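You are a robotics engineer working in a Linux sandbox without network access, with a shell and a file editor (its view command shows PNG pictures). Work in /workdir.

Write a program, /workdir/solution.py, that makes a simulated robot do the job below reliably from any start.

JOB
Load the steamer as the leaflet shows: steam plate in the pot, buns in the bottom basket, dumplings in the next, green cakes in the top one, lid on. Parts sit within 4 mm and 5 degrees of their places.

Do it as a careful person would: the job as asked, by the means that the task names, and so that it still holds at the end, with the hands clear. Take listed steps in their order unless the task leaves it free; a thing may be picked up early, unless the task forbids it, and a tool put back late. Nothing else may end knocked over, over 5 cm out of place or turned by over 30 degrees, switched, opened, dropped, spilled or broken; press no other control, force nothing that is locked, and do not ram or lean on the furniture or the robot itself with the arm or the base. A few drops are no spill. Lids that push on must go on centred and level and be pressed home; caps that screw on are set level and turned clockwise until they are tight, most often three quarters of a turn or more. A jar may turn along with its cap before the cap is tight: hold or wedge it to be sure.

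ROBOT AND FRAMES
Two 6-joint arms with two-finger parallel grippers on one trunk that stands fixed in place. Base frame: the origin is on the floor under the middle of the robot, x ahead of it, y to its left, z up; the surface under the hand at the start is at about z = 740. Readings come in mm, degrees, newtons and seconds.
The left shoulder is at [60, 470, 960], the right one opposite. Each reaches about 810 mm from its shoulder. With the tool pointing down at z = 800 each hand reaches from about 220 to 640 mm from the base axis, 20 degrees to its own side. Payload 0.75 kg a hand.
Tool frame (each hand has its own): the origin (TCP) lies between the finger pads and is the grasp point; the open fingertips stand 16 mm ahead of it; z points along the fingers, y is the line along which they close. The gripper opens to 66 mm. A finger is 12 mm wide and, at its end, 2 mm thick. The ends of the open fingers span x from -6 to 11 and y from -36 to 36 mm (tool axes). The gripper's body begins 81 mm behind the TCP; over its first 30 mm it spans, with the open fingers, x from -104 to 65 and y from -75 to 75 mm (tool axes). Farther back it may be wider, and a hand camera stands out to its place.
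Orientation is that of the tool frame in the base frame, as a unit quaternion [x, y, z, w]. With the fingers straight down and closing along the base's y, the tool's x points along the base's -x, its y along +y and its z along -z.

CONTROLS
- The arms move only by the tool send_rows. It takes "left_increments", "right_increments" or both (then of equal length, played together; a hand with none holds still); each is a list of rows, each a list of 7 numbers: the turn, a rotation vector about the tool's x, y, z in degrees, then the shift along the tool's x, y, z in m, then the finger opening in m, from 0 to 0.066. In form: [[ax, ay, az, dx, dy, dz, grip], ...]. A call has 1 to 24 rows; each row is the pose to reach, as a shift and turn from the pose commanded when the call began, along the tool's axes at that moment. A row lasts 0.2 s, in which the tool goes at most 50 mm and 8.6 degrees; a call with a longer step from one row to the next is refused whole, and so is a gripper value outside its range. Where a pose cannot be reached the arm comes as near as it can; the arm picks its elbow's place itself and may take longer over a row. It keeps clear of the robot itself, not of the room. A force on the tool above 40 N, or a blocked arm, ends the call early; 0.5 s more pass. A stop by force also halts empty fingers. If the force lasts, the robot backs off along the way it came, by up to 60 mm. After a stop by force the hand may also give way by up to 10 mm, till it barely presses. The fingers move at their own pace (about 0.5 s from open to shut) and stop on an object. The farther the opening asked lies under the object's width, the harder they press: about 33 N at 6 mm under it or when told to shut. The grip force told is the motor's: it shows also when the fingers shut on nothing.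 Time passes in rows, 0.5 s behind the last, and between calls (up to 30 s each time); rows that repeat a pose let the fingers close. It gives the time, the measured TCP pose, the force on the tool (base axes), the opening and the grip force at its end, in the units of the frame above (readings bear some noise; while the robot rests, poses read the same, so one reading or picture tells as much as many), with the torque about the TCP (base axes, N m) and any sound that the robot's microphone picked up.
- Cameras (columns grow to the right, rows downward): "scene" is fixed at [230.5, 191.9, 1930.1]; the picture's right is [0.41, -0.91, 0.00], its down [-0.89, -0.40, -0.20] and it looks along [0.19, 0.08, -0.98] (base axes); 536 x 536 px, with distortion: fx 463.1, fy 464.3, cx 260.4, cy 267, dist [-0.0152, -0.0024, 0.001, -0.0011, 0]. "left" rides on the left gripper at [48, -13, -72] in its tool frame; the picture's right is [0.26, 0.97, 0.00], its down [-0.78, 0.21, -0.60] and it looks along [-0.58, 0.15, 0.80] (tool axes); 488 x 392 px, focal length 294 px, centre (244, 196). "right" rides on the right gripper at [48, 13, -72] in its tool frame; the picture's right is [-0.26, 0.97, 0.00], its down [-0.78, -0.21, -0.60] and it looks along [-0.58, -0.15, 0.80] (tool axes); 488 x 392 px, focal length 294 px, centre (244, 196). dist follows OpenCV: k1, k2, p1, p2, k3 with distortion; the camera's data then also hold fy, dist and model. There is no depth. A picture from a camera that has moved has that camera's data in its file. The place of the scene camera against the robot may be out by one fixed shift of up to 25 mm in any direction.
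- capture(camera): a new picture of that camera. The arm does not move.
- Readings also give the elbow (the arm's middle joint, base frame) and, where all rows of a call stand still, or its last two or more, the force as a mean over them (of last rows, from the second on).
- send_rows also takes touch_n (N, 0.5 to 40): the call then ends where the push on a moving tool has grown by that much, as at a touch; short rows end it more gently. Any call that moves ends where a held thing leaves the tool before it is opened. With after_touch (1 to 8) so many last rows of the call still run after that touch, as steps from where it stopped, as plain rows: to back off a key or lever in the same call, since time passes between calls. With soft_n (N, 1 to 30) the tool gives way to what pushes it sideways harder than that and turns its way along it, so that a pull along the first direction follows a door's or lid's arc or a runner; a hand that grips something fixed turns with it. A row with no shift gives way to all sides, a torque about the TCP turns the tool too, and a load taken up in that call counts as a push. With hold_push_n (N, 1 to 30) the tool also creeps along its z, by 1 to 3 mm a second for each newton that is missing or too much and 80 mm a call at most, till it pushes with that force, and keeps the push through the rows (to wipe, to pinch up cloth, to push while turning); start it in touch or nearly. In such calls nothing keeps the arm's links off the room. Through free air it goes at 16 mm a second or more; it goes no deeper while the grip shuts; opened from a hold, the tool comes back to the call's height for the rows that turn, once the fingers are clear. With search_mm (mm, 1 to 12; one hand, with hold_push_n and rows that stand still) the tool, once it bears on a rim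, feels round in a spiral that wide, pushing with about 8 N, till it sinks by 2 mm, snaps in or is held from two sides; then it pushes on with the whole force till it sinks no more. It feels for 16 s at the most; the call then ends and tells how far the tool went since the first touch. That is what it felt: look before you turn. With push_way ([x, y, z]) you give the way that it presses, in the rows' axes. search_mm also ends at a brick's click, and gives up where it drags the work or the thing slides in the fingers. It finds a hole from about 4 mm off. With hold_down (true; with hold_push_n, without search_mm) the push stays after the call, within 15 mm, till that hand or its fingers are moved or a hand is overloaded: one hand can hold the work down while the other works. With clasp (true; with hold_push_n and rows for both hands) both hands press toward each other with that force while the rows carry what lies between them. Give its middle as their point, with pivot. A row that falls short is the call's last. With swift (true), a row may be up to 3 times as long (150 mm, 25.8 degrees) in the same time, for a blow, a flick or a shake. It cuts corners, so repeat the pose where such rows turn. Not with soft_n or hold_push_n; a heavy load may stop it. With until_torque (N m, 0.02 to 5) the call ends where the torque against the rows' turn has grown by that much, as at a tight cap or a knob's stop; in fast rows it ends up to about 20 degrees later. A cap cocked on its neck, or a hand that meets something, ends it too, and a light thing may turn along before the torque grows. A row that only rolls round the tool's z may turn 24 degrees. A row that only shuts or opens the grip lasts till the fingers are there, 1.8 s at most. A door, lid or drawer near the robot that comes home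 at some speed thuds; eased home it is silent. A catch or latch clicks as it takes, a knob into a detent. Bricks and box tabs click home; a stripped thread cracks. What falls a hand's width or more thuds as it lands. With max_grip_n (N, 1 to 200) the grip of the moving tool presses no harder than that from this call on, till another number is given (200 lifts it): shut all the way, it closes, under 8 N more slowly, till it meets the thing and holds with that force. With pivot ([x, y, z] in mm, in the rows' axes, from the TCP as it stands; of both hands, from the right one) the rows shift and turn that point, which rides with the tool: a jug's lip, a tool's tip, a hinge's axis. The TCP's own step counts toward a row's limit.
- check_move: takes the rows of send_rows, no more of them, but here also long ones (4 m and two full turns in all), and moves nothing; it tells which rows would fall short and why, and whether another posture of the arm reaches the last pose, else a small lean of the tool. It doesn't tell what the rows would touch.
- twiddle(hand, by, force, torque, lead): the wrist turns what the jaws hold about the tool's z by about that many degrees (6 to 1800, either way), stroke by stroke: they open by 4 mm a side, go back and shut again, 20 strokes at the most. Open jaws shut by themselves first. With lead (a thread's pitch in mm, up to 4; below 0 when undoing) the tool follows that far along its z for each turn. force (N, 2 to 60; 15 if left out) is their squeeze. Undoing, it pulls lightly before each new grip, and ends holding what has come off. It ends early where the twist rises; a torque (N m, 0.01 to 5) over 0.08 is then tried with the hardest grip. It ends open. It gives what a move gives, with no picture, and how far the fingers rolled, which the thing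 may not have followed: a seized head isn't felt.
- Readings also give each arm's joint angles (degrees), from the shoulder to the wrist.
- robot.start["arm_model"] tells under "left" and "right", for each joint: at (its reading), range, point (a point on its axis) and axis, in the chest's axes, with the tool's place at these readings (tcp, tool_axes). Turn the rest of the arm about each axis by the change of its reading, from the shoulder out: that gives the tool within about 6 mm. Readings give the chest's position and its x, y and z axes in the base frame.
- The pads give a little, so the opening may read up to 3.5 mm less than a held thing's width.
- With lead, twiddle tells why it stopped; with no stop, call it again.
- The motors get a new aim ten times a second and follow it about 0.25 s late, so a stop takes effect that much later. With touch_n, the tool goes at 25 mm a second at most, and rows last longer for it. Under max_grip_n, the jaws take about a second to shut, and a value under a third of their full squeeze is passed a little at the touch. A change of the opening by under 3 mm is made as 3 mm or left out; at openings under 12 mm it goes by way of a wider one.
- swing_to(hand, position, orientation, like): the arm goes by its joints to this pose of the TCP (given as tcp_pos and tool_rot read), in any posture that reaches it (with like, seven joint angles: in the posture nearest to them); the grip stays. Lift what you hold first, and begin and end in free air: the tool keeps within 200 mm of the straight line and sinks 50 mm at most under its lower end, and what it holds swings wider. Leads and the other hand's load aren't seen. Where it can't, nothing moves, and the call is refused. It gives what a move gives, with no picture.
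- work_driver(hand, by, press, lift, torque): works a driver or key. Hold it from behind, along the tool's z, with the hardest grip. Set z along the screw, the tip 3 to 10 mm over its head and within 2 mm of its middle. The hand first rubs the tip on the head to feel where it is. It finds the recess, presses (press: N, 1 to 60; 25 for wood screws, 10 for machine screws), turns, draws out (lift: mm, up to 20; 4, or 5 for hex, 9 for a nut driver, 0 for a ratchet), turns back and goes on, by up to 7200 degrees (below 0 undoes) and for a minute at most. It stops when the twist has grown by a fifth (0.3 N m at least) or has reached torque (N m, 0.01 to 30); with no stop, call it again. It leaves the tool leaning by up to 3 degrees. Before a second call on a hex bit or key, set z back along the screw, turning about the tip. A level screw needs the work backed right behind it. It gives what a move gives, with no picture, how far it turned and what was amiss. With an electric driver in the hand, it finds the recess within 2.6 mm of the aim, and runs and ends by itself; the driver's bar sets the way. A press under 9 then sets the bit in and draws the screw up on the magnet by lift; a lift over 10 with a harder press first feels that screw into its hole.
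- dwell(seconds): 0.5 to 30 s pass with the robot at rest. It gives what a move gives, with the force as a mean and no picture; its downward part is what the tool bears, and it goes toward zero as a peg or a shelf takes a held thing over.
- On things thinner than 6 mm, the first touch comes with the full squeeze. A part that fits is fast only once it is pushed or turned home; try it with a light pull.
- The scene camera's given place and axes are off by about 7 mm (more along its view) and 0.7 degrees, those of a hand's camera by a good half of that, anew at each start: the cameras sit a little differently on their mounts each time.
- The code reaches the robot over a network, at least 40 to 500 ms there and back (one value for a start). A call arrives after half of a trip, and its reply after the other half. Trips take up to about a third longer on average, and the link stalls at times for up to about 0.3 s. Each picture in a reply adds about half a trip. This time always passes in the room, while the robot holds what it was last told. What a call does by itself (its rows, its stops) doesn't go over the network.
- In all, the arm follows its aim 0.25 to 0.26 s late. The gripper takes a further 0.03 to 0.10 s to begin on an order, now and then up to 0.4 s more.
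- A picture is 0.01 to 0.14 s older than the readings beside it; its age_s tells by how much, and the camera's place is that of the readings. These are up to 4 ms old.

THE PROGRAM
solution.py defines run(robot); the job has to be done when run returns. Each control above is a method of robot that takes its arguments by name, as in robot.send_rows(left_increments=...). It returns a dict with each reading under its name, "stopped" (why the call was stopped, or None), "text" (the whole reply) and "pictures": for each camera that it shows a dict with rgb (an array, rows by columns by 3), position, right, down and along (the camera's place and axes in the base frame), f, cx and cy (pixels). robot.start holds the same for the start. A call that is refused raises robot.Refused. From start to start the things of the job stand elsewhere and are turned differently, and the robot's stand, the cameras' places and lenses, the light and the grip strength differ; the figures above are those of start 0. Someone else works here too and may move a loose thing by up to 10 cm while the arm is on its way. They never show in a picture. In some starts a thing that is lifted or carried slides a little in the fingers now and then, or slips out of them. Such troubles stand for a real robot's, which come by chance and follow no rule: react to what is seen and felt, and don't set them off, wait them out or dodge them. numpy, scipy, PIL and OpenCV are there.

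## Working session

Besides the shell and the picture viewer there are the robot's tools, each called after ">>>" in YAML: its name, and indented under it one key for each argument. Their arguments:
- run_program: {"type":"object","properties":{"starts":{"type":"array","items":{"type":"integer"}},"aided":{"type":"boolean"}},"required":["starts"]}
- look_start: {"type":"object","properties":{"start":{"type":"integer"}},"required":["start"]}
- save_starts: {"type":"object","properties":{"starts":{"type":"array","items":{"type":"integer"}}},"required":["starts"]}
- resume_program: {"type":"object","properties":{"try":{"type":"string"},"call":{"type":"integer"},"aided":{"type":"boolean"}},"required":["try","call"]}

Start 0 reads:
time: 0.0
left_tcp_pos: [316.6, 274.3, 1088.5]
left_tool_rot: [0.0, 1.0, 0.003, -0.004]
left_force: [0.2, 0.0, 0.1]
left_moment: [-0.01, -0.02, 0.02]
left_gripper_width: 66.0
left_grasp_force: 0.0
left_joint angles: [37.4, -6.4, 0.0, 92.0, 0.0, 95.1, 37.3]
left_elbow: [80.2, 454.0, 1265.0]
right_tcp_pos: [352.6, -27.0, 980.9]
right_tool_rot: [0.0, 1.0, -0.007, -0.004]
right_force: [0.3, 0.7, 0.1]
right_moment: [-0.01, 0.0, 0.02]
right_gripper_width: 66.0
right_grasp_force: 0.1
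right_joint angles: [56.6, 39.1, 0.0, 46.0, 0.0, 95.8, 56.5]
right_elbow: [189.9, -274.0, 1154.9]
chest position: [0.1, -0.1, 960.1]
chest axes: [[1.0, -0.0002, 0.0], [0.0002, 1.0, 0.0], [0.0, 0.0, 1.0]]
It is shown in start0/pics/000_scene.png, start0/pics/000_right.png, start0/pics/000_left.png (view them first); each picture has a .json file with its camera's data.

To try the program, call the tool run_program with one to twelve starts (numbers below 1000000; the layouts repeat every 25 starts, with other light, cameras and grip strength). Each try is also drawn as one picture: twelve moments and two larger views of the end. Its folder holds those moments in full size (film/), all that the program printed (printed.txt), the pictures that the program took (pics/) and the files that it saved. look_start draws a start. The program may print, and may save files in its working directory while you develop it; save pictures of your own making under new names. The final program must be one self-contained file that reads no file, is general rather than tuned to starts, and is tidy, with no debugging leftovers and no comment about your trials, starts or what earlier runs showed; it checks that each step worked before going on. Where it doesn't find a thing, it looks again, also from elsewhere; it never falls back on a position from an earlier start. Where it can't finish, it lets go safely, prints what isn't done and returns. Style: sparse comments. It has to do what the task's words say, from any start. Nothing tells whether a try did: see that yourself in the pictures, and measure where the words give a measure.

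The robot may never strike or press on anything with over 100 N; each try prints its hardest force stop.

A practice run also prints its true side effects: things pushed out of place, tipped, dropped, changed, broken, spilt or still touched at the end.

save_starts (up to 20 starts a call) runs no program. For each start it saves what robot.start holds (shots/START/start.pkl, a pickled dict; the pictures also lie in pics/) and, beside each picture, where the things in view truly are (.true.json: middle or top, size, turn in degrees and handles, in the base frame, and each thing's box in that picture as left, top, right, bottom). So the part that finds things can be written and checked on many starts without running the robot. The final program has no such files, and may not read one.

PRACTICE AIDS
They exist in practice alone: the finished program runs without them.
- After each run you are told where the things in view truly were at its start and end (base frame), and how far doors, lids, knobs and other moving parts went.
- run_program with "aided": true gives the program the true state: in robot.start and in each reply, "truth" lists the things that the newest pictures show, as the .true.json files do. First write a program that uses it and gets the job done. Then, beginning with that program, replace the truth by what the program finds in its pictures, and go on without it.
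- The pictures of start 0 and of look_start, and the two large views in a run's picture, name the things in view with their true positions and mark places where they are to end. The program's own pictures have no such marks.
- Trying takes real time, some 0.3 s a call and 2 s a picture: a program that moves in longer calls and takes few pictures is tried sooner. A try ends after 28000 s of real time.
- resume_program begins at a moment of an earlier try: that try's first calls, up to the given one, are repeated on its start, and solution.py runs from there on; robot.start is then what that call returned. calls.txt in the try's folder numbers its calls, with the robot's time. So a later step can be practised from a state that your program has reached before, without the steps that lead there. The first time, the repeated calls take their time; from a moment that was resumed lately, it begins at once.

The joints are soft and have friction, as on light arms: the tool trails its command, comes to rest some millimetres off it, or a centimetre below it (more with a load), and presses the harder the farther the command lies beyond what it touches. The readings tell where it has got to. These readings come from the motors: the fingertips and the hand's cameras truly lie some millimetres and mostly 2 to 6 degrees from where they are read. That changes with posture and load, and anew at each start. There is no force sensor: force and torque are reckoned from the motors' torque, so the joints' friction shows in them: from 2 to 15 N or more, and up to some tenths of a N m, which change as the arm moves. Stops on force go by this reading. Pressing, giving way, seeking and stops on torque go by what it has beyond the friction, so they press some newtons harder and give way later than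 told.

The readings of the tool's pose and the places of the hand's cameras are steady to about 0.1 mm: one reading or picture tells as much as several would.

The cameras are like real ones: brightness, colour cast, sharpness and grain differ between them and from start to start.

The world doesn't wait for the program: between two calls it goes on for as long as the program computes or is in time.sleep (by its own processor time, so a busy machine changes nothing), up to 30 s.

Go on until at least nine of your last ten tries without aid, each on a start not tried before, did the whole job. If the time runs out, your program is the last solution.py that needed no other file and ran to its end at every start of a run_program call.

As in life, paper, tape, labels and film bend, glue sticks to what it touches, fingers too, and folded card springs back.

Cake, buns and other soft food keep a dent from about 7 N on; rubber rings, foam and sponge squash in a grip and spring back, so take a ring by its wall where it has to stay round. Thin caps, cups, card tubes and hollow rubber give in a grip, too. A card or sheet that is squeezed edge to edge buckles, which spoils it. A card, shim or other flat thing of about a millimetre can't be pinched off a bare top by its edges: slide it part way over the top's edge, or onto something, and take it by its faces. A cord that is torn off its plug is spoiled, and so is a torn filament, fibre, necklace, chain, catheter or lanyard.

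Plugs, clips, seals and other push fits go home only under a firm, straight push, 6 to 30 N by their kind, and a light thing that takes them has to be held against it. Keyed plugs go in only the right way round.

```bash
cd /workdir; ls -laR . | head -50; for f in start0/pics/*.json; do echo $f; cat $f; echo; done; nproc; free -g; python3 -V; pip list 2>/dev/null
```

```text
.:
total 16
drwxr-xr-x  4 agent agent 4096 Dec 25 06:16 .
drwxr-xr-x 22 root  root  4096 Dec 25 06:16 ..
drwxr-xr-x  2 agent agent 4096 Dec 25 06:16 pics
drwxr-xr-x  3 agent agent 4096 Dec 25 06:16 start0

./pics:
total 8
drwxr-xr-x 2 agent agent 4096 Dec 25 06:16 .
drwxr-xr-x 4 agent agent 4096 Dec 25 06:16 ..

./start0:
total 12
drwxr-xr-x 3 agent agent 4096 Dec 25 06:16 .
drwxr-xr-x 4 agent agent 4096 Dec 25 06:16 ..
drwxr-xr-x 2 agent agent 4096 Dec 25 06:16 pics

./start0/pics:
total 1008
drwxr-xr-x 2 agent agent   4096 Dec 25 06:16 .
drwxr-xr-x 3 agent agent   4096 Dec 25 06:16 ..
-rw-r--r-- 1 agent agent    189 Jan  1  1970 000_left.json
-rw-r--r-- 1 agent agent 294646 Jan  1  1970 000_left.png
-rw-r--r-- 1 agent agent    198 Jan  1  1970 000_right.json
-rw-r--r-- 1 agent agent 252465 Jan  1  1970 000_right.png
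-rw-r--r-- 1 agent agent    274 Jan  1  1970 000_scene.json
-rw-r--r-- 1 agent agent 461674 Jan  1  1970 000_scene.png
start0/pics/000_left.json
{"position": [269.5, 260.1, 1160.4], "right": [-0.2546, 0.967, 0.009], "down": [0.7803, 0.2, 0.5926], "along": [0.5712, 0.1579, -0.8054], "f": 293.9, "cx": 244.0, "cy": 196.0, "age_s": 0.1}
start0/pics/000_right.json
{"position": [304.6, -12.3, 1053.5], "right": [0.2561, 0.9666, -0.0143], "down": [0.7803, -0.1979, 0.5933], "along": [0.5707, -0.1631, -0.8049], "f": 293.9, "cx": 244.0, "cy": 196.0, "age_s": 0.072}
start0/pics/000_scene.json
{"position": [230.5, 191.9, 1930.1], "right": [0.4061, -0.9138, 0.0], "down": [-0.8945, -0.3975, -0.2047], "along": [0.187, 0.0831, -0.9788], "f": 463.1, "cx": 260.4, "cy": 267.0, "fy": 464.3, "dist": [-0.0152, -0.0024, 0.001, -0.0011, 0], "model": "radial", "age_s": 0.092}
2
               total        used        free      shared  buff/cache   available
Mem:               3           0           3           0           0           3
Swap:              0           0           0
Python 3.13.15
```

View /workdir/start0/pics/000_scene.png

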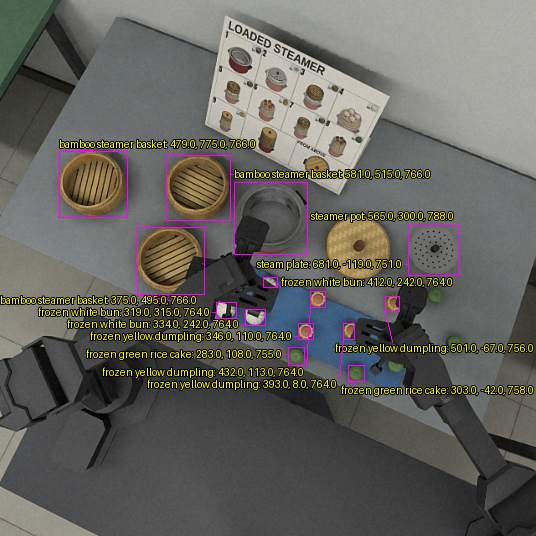

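View /workdir/start0/pics/000_right.png

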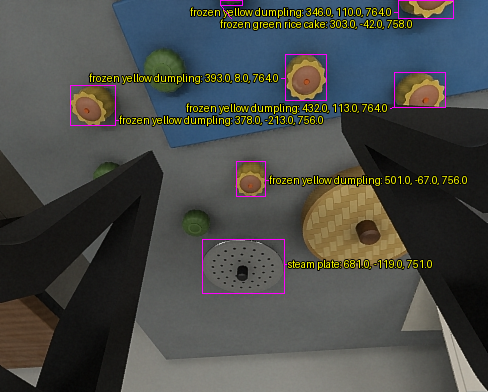

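View /workdir/start0/pics/000_left.png

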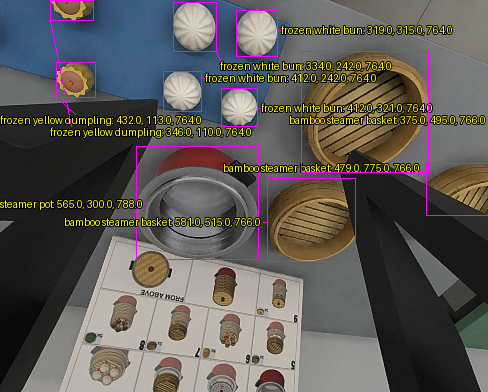

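>>> save_starts:
  starts: [0,1,2,3,4,5,6,7,8,9,10,11,12,13,14,15,16,17,18,19]

```text
shots/0: start.pkl, pics/000_scene.true.json, pics/000_right.true.json, pics/000_left.true.json
shots/1: start.pkl, pics/000_scene.true.json, pics/000_right.true.json, pics/000_left.true.json
shots/2: start.pkl, pics/000_scene.true.json, pics/000_right.true.json, pics/000_left.true.json
shots/3: start.pkl, pics/000_scene.true.json, pics/000_right.true.json, pics/000_left.true.json
shots/4: start.pkl, pics/000_scene.true.json, pics/000_right.true.json, pics/000_left.true.json
shots/5: start.pkl, pics/000_scene.true.json, pics/000_right.true.json, pics/000_left.true.json
shots/6: start.pkl, pics/000_scene.true.json, pics/000_right.true.json, pics/000_left.true.json
shots/7: start.pkl, pics/000_scene.true.json, pics/000_right.true.json, pics/000_left.true.json
shots/8: start.pkl, pics/000_scene.true.json, pics/000_right.true.json, pics/000_left.true.json
shots/9: start.pkl, pics/000_scene.true.json, pics/000_right.true.json, pics/000_left.true.json
shots/10: start.pkl, pics/000_scene.true.json, pics/000_right.true.json, pics/000_left.true.json
shots/11: start.pkl, pics/000_scene.true.json, pics/000_right.true.json, pics/000_left.true.json
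shots/12: start.pkl, pics/000_scene.true.json, pics/000_right.true.json, pics/000_left.true.json
shots/13: start.pkl, pics/000_scene.true.json, pics/000_right.true.json, pics/000_left.true.json
shots/14: start.pkl, pics/000_scene.true.json, pics/000_right.true.json, pics/000_left.true.json
shots/15: start.pkl, pics/000_scene.true.json, pics/000_right.true.json, pics/000_left.true.json
shots/16: start.pkl, pics/000_scene.true.json, pics/000_right.true.json, pics/000_left.true.json
shots/17: start.pkl, pics/000_scene.true.json, pics/000_right.true.json, pics/000_left.true.json
shots/18: start.pkl, pics/000_scene.true.json, pics/000_right.true.json, pics/000_left.true.json
shots/19: start.pkl, pics/000_scene.true.json, pics/000_right.true.json, pics/000_left.true.json
```

```bash
cd /workdir; ls; ls shots shots/0 shots/0/pics; python3 -c "
import numpy, scipy, cv2, PIL; print(numpy.__version__, scipy.__version__, cv2.__version__, PIL.__version__)
import pkgutil; print([m.name for m in pkgutil.iter_modules() if 'site-packages' in str(m.module_finder)])"
```

```text
pics
shots
start0
shots:
0
1
10
11
12
13
14
15
16
17
18
19
2
3
4
5
6
7
8
9

shots/0:
pics
start.pkl

shots/0/pics:
000_left.json
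000_left.png
000_left.true.json
000_right.json
000_right.png
000_right.true.json
000_scene.json
000_scene.png
000_scene.true.json
2.3.5 1.16.1 4.12.0 12.3.0
['OpenGL', 'PIL', 'absl', 'etils', 'fsspec', 'glfw', 'importlib_resources', 'mujoco', 'numpy', 'scipy', 'typing_extensions', 'zipp']
```

>>> save_starts:
  starts: [20,21,22,23,24]

```text
shots/20: start.pkl, pics/000_scene.true.json, pics/000_right.true.json, pics/000_left.true.json
shots/21: start.pkl, pics/000_scene.true.json, pics/000_right.true.json, pics/000_left.true.json
shots/22: start.pkl, pics/000_scene.true.json, pics/000_right.true.json, pics/000_left.true.json
shots/23: start.pkl, pics/000_scene.true.json, pics/000_right.true.json, pics/000_left.true.json
shots/24: start.pkl, pics/000_scene.true.json, pics/000_right.true.json, pics/000_left.true.json
```

```bash
cd /workdir; python3 -c "
import json,pickle
for c in ['scene','right','left']:
    t=json.load(open(f'shots/0/pics/000_{c}.true.json'))
    print(c, type(t))
    for x in (t if isinstance(t,list) else t.items()): print(x)
s=pickle.load(open('shots/0/start.pkl','rb'))
for k,v in s.items():
    if k!='pictures': print(k, repr(v))
print({k:{a:(b if a!='rgb' else b.shape) for a,b in v.items()} for k,v in s['pictures'].items()})
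"
```

```text
scene <class 'dict'>
('time_s', 0.0)
('things', [{'name': 'steamer pot', 'centre': [565.0, 300.0, 788.0], 'size': [200.0, 177.0, 97.0], 'yaw': -30.0, 'tilt': 0, 'foot_top_z': [740.0, 837.0], 'box': [234, 182, 307, 254]}, {'name': 'steam plate', 'centre': [681.0, -119.0, 751.0], 'size': [134.0, 134.0, 22.0], 'yaw': 92.0, 'tilt': 0, 'foot_top_z': [740.0, 762.0], 'box': [408, 225, 459, 275]}, {'name': 'bamboo steamer basket', 'centre': [581.0, 515.0, 766.0], 'size': [165.0, 165.0, 52.0], 'yaw': -94.0, 'tilt': 0, 'foot_top_z': [740.0, 792.0], 'box': [166, 155, 230, 220]}, {'name': 'frozen white bun', 'centre': [319.0, 315.0, 764.0], 'size': [50.0, 48.0, 33.0], 'yaw': -166.0, 'tilt': 0, 'foot_top_z': [748.0, 781.0], 'box': [216, 302, 236, 318]}, {'name': 'frozen white bun', 'centre': [412.0, 321.0, 764.0], 'size': [50.0, 48.0, 33.0], 'yaw': -53.0, 'tilt': 0, 'foot_top_z': [748.0, 781.0]}, {'name': 'frozen white bun', 'centre': [334.0, 242.0, 764.0], 'size': [50.0, 48.0, 33.0], 'yaw': -16.0, 'tilt': 0, 'foot_top_z': [748.0, 781.0], 'box': [245, 309, 265, 325]}, {'name': 'frozen white bun', 'centre': [412.0, 242.0, 764.0], 'size': [50.0, 48.0, 33.0], 'yaw': 21.0, 'tilt': 0, 'foot_top_z': [748.0, 781.0], 'box': [263, 277, 277, 287]}, {'name': 'bamboo steamer basket', 'centre': [479.0, 775.0, 766.0], 'size': [165.0, 165.0, 52.0], 'yaw': -164.0, 'tilt': 0, 'foot_top_z': [740.0, 792.0], 'box': [59, 151, 127, 217]}, {'name': 'frozen yellow dumpling', 'centre': [501.0, -67.0, 756.0], 'size': [36.0, 36.0, 33.0], 'yaw': -134.0, 'tilt': 0, 'foot_top_z': [740.0, 773.0], 'box': [385, 296, 399, 311]}, {'name': 'frozen yellow dumpling', 'centre': [432.0, 113.0, 764.0], 'size': [36.0, 36.0, 33.0], 'yaw': -155.0, 'tilt': 0, 'foot_top_z': [748.0, 781.0], 'box': [310, 291, 325, 307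]}, {'name': 'frozen yellow dumpling', 'centre': [346.0, 110.0, 764.0], 'size': [36.0, 36.0, 33.0], 'yaw': 79.0, 'tilt': 0, 'foot_top_z': [748.0, 781.0], 'box': [298, 323, 313, 339]}, {'name': 'frozen yellow dumpling', 'centre': [378.0, -213.0, 756.0], 'size': [36.0, 36.0, 33.0], 'yaw': -37.0, 'tilt': 0, 'foot_top_z': [740.0, 773.0]}, {'name': 'frozen yellow dumpling', 'centre': [393.0, 8.0, 764.0], 'size': [36.0, 36.0, 33.0], 'yaw': -125.0, 'tilt': 0, 'foot_top_z': [748.0, 781.0], 'box': [343, 323, 354, 339]}, {'name': 'bamboo steamer basket', 'centre': [375.0, 495.0, 766.0], 'size': [165.0, 165.0, 52.0], 'yaw': -40.0, 'tilt': 0, 'foot_top_z': [740.0, 792.0], 'box': [137, 227, 204, 294]}, {'name': 'frozen green rice cake', 'centre': [283.0, 108.0, 755.0], 'size': [39.0, 38.0, 21.0], 'yaw': -98.0, 'tilt': 16, 'foot_top_z': [739.0, 771.0], 'box': [288, 347, 304, 365]}, {'name': 'frozen green rice cake', 'centre': [303.0, -42.0, 758.0], 'size': [39.0, 38.0, 21.0], 'yaw': -26.0, 'tilt': 0, 'foot_top_z': [748.0, 769.0], 'box': [348, 365, 364, 381]}])
right <class 'dict'>
('time_s', 0.0)
('things', [{'name': 'steamer pot', 'centre': [565.0, 300.0, 788.0], 'size': [200.0, 177.0, 97.0], 'yaw': -30.0, 'tilt': 0, 'foot_top_z': [740.0, 837.0]}, {'name': 'steam plate', 'centre': [681.0, -119.0, 751.0], 'size': [134.0, 134.0, 22.0], 'yaw': 92.0, 'tilt': 0, 'foot_top_z': [740.0, 762.0], 'box': [202, 239, 284, 293]}, {'name': 'bamboo steamer basket', 'centre': [581.0, 515.0, 766.0], 'size': [165.0, 165.0, 52.0], 'yaw': -94.0, 'tilt': 0, 'foot_top_z': [740.0, 792.0]}, {'name': 'frozen white bun', 'centre': [319.0, 315.0, 764.0], 'size': [50.0, 48.0, 33.0], 'yaw': -166.0, 'tilt': 0, 'foot_top_z': [748.0, 781.0]}, {'name': 'frozen white bun', 'centre': [412.0, 321.0, 764.0], 'size': [50.0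, 48.0, 33.0], 'yaw': -53.0, 'tilt': 0, 'foot_top_z': [748.0, 781.0]}, {'name': 'frozen white bun', 'centre': [334.0, 242.0, 764.0], 'size': [50.0, 48.0, 33.0], 'yaw': -16.0, 'tilt': 0, 'foot_top_z': [748.0, 781.0]}, {'name': 'frozen white bun', 'centre': [412.0, 242.0, 764.0], 'size': [50.0, 48.0, 33.0], 'yaw': 21.0, 'tilt': 0, 'foot_top_z': [748.0, 781.0]}, {'name': 'bamboo steamer basket', 'centre': [479.0, 775.0, 766.0], 'size': [165.0, 165.0, 52.0], 'yaw': -164.0, 'tilt': 0, 'foot_top_z': [740.0, 792.0]}, {'name': 'frozen yellow dumpling', 'centre': [501.0, -67.0, 756.0], 'size': [36.0, 36.0, 33.0], 'yaw': -134.0, 'tilt': 0, 'foot_top_z': [740.0, 773.0], 'box': [236, 161, 265, 196]}, {'name': 'frozen yellow dumpling', 'centre': [432.0, 113.0, 764.0], 'size': [36.0, 36.0, 33.0], 'yaw': -155.0, 'tilt': 0, 'foot_top_z': [748.0, 781.0], 'box': [394, 72, 445, 107]}, {'name': 'frozen yellow dumpling', 'centre': [346.0, 110.0, 764.0], 'size': [36.0, 36.0, 33.0], 'yaw': 79.0, 'tilt': 0, 'foot_top_z': [748.0, 781.0], 'box': [398, 0, 453, 18]}, {'name': 'frozen yellow dumpling', 'centre': [378.0, -213.0, 756.0], 'size': [36.0, 36.0, 33.0], 'yaw': -37.0, 'tilt': 0, 'foot_top_z': [740.0, 773.0], 'box': [70, 85, 115, 125]}, {'name': 'frozen yellow dumpling', 'centre': [393.0, 8.0, 764.0], 'size': [36.0, 36.0, 33.0], 'yaw': -125.0, 'tilt': 0, 'foot_top_z': [748.0, 781.0], 'box': [285, 54, 326, 100]}, {'name': 'bamboo steamer basket', 'centre': [375.0, 495.0, 766.0], 'size': [165.0, 165.0, 52.0], 'yaw': -40.0, 'tilt': 0, 'foot_top_z': [740.0, 792.0]}, {'name': 'frozen green rice cake', 'centre': [283.0, 108.0, 755.0], 'size': [39.0, 38.0, 21.0], 'yaw': -98.0, 'tilt': 16, 'foot_top_z': [739.0, 771.0]}, {'name': 'frozen green rice cake', 'centre': [303.0, -42.0, 758.0], 'size': [39.0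, 38.0, 21.0], 'yaw': -26.0, 'tilt': 0, 'foot_top_z': [748.0, 769.0], 'box': [220, 0, 242, 5]}])
left <class 'dict'>
('time_s', 0.0)
('things', [{'name': 'steamer pot', 'centre': [565.0, 300.0, 788.0], 'size': [200.0, 177.0, 97.0], 'yaw': -30.0, 'tilt': 0, 'foot_top_z': [740.0, 837.0], 'box': [136, 146, 258, 259]}, {'name': 'steam plate', 'centre': [681.0, -119.0, 751.0], 'size': [134.0, 134.0, 22.0], 'yaw': 92.0, 'tilt': 0, 'foot_top_z': [740.0, 762.0]}, {'name': 'bamboo steamer basket', 'centre': [581.0, 515.0, 766.0], 'size': [165.0, 165.0, 52.0], 'yaw': -94.0, 'tilt': 0, 'foot_top_z': [740.0, 792.0], 'box': [267, 178, 355, 261]}, {'name': 'frozen white bun', 'centre': [319.0, 315.0, 764.0], 'size': [50.0, 48.0, 33.0], 'yaw': -166.0, 'tilt': 0, 'foot_top_z': [748.0, 781.0], 'box': [236, 10, 277, 56]}, {'name': 'frozen white bun', 'centre': [412.0, 321.0, 764.0], 'size': [50.0, 48.0, 33.0], 'yaw': -53.0, 'tilt': 0, 'foot_top_z': [748.0, 781.0], 'box': [221, 88, 257, 126]}, {'name': 'frozen white bun', 'centre': [334.0, 242.0, 764.0], 'size': [50.0, 48.0, 33.0], 'yaw': -16.0, 'tilt': 0, 'foot_top_z': [748.0, 781.0], 'box': [173, 2, 216, 51]}, {'name': 'frozen white bun', 'centre': [412.0, 242.0, 764.0], 'size': [50.0, 48.0, 33.0], 'yaw': 21.0, 'tilt': 0, 'foot_top_z': [748.0, 781.0], 'box': [163, 71, 201, 111]}, {'name': 'bamboo steamer basket', 'centre': [479.0, 775.0, 766.0], 'size': [165.0, 165.0, 52.0], 'yaw': -164.0, 'tilt': 0, 'foot_top_z': [740.0, 792.0], 'box': [426, 163, 488, 215]}, {'name': 'frozen yellow dumpling', 'centre': [501.0, -67.0, 756.0], 'size': [36.0, 36.0, 33.0], 'yaw': -134.0, 'tilt': 0, 'foot_top_z': [740.0, 773.0]}, {'name': 'frozen yellow dumpling', 'centre': [432.0, 113.0, 764.0], 'size': [36.0, 36.0, 33.0], 'yaw': -155.0, 'tilt': 0, 'foot_top_z':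 [748.0, 781.0], 'box': [56, 62, 95, 97]}, {'name': 'frozen yellow dumpling', 'centre': [346.0, 110.0, 764.0], 'size': [36.0, 36.0, 33.0], 'yaw': 79.0, 'tilt': 0, 'foot_top_z': [748.0, 781.0], 'box': [50, 0, 93, 20]}, {'name': 'frozen yellow dumpling', 'centre': [378.0, -213.0, 756.0], 'size': [36.0, 36.0, 33.0], 'yaw': -37.0, 'tilt': 0, 'foot_top_z': [740.0, 773.0]}, {'name': 'frozen yellow dumpling', 'centre': [393.0, 8.0, 764.0], 'size': [36.0, 36.0, 33.0], 'yaw': -125.0, 'tilt': 0, 'foot_top_z': [748.0, 781.0]}, {'name': 'bamboo steamer basket', 'centre': [375.0, 495.0, 766.0], 'size': [165.0, 165.0, 52.0], 'yaw': -40.0, 'tilt': 0, 'foot_top_z': [740.0, 792.0], 'box': [301, 51, 428, 172]}, {'name': 'frozen green rice cake', 'centre': [283.0, 108.0, 755.0], 'size': [39.0, 38.0, 21.0], 'yaw': -98.0, 'tilt': 16, 'foot_top_z': [739.0, 771.0]}, {'name': 'frozen green rice cake', 'centre': [303.0, -42.0, 758.0], 'size': [39.0, 38.0, 21.0], 'yaw': -26.0, 'tilt': 0, 'foot_top_z': [748.0, 769.0]}])
stopped None
text 'time: 0.0\nleft_tcp_pos: [316.6, 274.3, 1088.5]\nleft_tool_rot: [0.0, 1.0, 0.003, -0.004]\nleft_force: [0.2, 0.0, 0.1]\nleft_moment: [-0.01, -0.02, 0.02]\nleft_gripper_width: 66.0\nleft_grasp_force: 0.0\nleft_joint angles: [37.4, -6.4, 0.0, 92.0, 0.0, 95.1, 37.3]\nleft_elbow: [80.2, 454.0, 1265.0]\nright_tcp_pos: [352.6, -27.0, 980.9]\nright_tool_rot: [0.0, 1.0, -0.007, -0.004]\nright_force: [0.3, 0.7, 0.1]\nright_moment: [-0.01, 0.0, 0.02]\nright_gripper_width: 66.0\nright_grasp_force: 0.1\nright_joint angles: [56.6, 39.1, 0.0, 46.0, 0.0, 95.8, 56.5]\nright_elbow: [189.9, -274.0, 1154.9]\nchest position: [0.1, -0.1, 960.1]\nchest axes: [[1.0, -0.0002, 0.0], [0.0002, 1.0, 0.0], [0.0, 0.0, 1.0]]'
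time 0.0
left_tcp_pos [316.6, 274.3, 1088.5]
left_tool_rot [0.0, 1.0, 0.003, -0.004]
left_force [0.2, 0.0, 0.1]
left_moment [-0.01, -0.02, 0.02]
left_gripper_width 66.0
left_grasp_force 0.0
left_joint angles [37.4, -6.4, 0.0, 92.0, 0.0, 95.1, 37.3]
left_elbow [80.2, 454.0, 1265.0]
right_tcp_pos [352.6, -27.0, 980.9]
right_tool_rot [0.0, 1.0, -0.007, -0.004]
right_force [0.3, 0.7, 0.1]
right_moment [-0.01, 0.0, 0.02]
right_gripper_width 66.0
right_grasp_force 0.1
right_joint angles [56.6, 39.1, 0.0, 46.0, 0.0, 95.8, 56.5]
right_elbow [189.9, -274.0, 1154.9]
chest position [0.1, -0.1, 960.1]
chest axes [[1.0, -0.0002, 0.0], [0.0002, 1.0, 0.0], [0.0, 0.0, 1.0]]
arm_model {'left': {'at': [37.35, -6.42, 0.0, 91.99, -0.01, 95.06, 37.29], 'range': [[-175.0, 175.0], [-104.0, 70.0], [0.0, 0.0], [2.0, 178.0], [-175.0, 175.0], [-105.0, 126.0], [-175.0, 175.0]], 'point': [[60.0, 470.0, -48.0], [60.0, 470.0, 0.0], [60.0, 470.0, 0.0], [80.4, 454.5, 304.8], [238.9, 333.5, 320.2], [318.1, 273.0, 327.9], [317.2, 273.7, 223.2]], 'axis': [[0.0, 0.0, -1.0], [0.6067, 0.7949, 0.0], [0.0, 0.0, 0.0], [0.6067, 0.7949, 0.0], [-0.7926, 0.6049, -0.0772], [0.6067, 0.7949, 0.0002], [0.0087, -0.0069, 0.9999]], 'slides': [False, False, False, False, False, False, False], 'tcp': [316.5, 274.4, 128.2], 'tool_axes': [[-1.0, 0.0002, 0.0079], [0.0003, 1.0, 0.0069], [-0.0079, 0.0069, -0.9999]]}, 'right': {'at': [56.55, 39.1, 0.0, 46.04, 0.03, 95.79, 56.45], 'range': [[-175.0, 175.0], [-104.0, 70.0], [0.0, 0.0], [2.0, 178.0], [-175.0, 175.0], [-105.0, 126.0], [-175.0, 175.0]], 'point': [[60.0, -470.0, -48.1], [60.0, -470.0, 0.0], [60.0, -470.0, 0.0], [189.8, -273.6, 195.3], [299.6, -107.3, 212.2], [354.5, -24.1, 220.6], [353.5, -25.5, 115.9]], 'axis': [[0.0, 0.0, 1.0], [-0.8344, 0.5512, 0.0], [0.0, 0.0, 0.0],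 [-0.8344, 0.5512, 0.0], [0.5492, 0.8314, 0.0847], [-0.8344, 0.5511, 0.0005], [-0.0094, -0.0132, -0.9999]], 'slides': [False, False, False, False, False, False, False], 'tcp': [352.7, -26.8, 20.9], 'tool_axes': [[-1.0, -0.0009, 0.0086], [-0.001, 0.9999, -0.0132], [-0.0086, -0.0132, -0.9999]]}}
{'scene': {'position': array([ 230.5,  191.9, 1930.1]), 'right': array([ 0.4061, -0.9138,  0.    ]), 'down': array([-0.8945, -0.3975, -0.2047]), 'along': array([ 0.187 ,  0.0831, -0.9788]), 'f': 463.1, 'cx': 260.4, 'cy': 267.0, 'fy': 464.3, 'dist': array([-0.0152, -0.0024,  0.001 , -0.0011,  0.    ]), 'model': 'radial', 'age_s': 0.092, 'rgb': (536, 536, 3)}, 'right': {'position': array([ 304.6,  -12.3, 1053.5]), 'right': array([ 0.2561,  0.9666, -0.0143]), 'down': array([ 0.7803, -0.1979,  0.5933]), 'along': array([ 0.5707, -0.1631, -0.8049]), 'f': 293.9, 'cx': 244.0, 'cy': 196.0, 'age_s': 0.072, 'rgb': (392, 488, 3)}, 'left': {'position': array([ 269.5,  260.1, 1160.4]), 'right': array([-0.2546,  0.967 ,  0.009 ]), 'down': array([0.7803, 0.2   , 0.5926]), 'along': array([ 0.5712,  0.1579, -0.8054]), 'f': 293.9, 'cx': 244.0, 'cy': 196.0, 'age_s': 0.1, 'rgb': (392, 488, 3)}}
```

```bash
cd /workdir; mkdir -p tmp; python3 -c "
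import pickle, cv2, numpy as np
ims=[pickle.load(open(f'shots/{i}/start.pkl','rb'))['pictures']['scene']['rgb'] for i in range(25)]
print([i.shape for i in ims])
for k in range(0,25,6):
    l=[cv2.resize(i,(536,536)) for i in ims[k:k+6]]
    while len(l)<6: l.append(l[0]*0)
    m=np.vstack([np.hstack(l[:3]),np.hstack(l[3:])])
    cv2.imwrite(f'tmp/sc{k}.png',m[...,::-1])
im=ims[0][0:210,190:400]
cv2.imwrite('tmp/leaf0.png',cv2.resize(im,None,fx=5,fy=5,interpolation=cv2.INTER_CUBIC)[...,::-1])
"
```

```text
[(536, 536, 3), (536, 536, 3), (536, 536, 3), (536, 536, 3), (536, 536, 3), (536, 536, 3), (536, 536, 3), (536, 536, 3), (536, 536, 3), (536, 536, 3), (536, 536, 3), (536, 536, 3), (536, 536, 3), (536, 536, 3), (536, 536, 3), (536, 536, 3), (536, 536, 3), (536, 536, 3), (536, 536, 3), (536, 536, 3), (536, 536, 3), (536, 536, 3), (536, 536, 3), (536, 536, 3), (536, 536, 3)]
```

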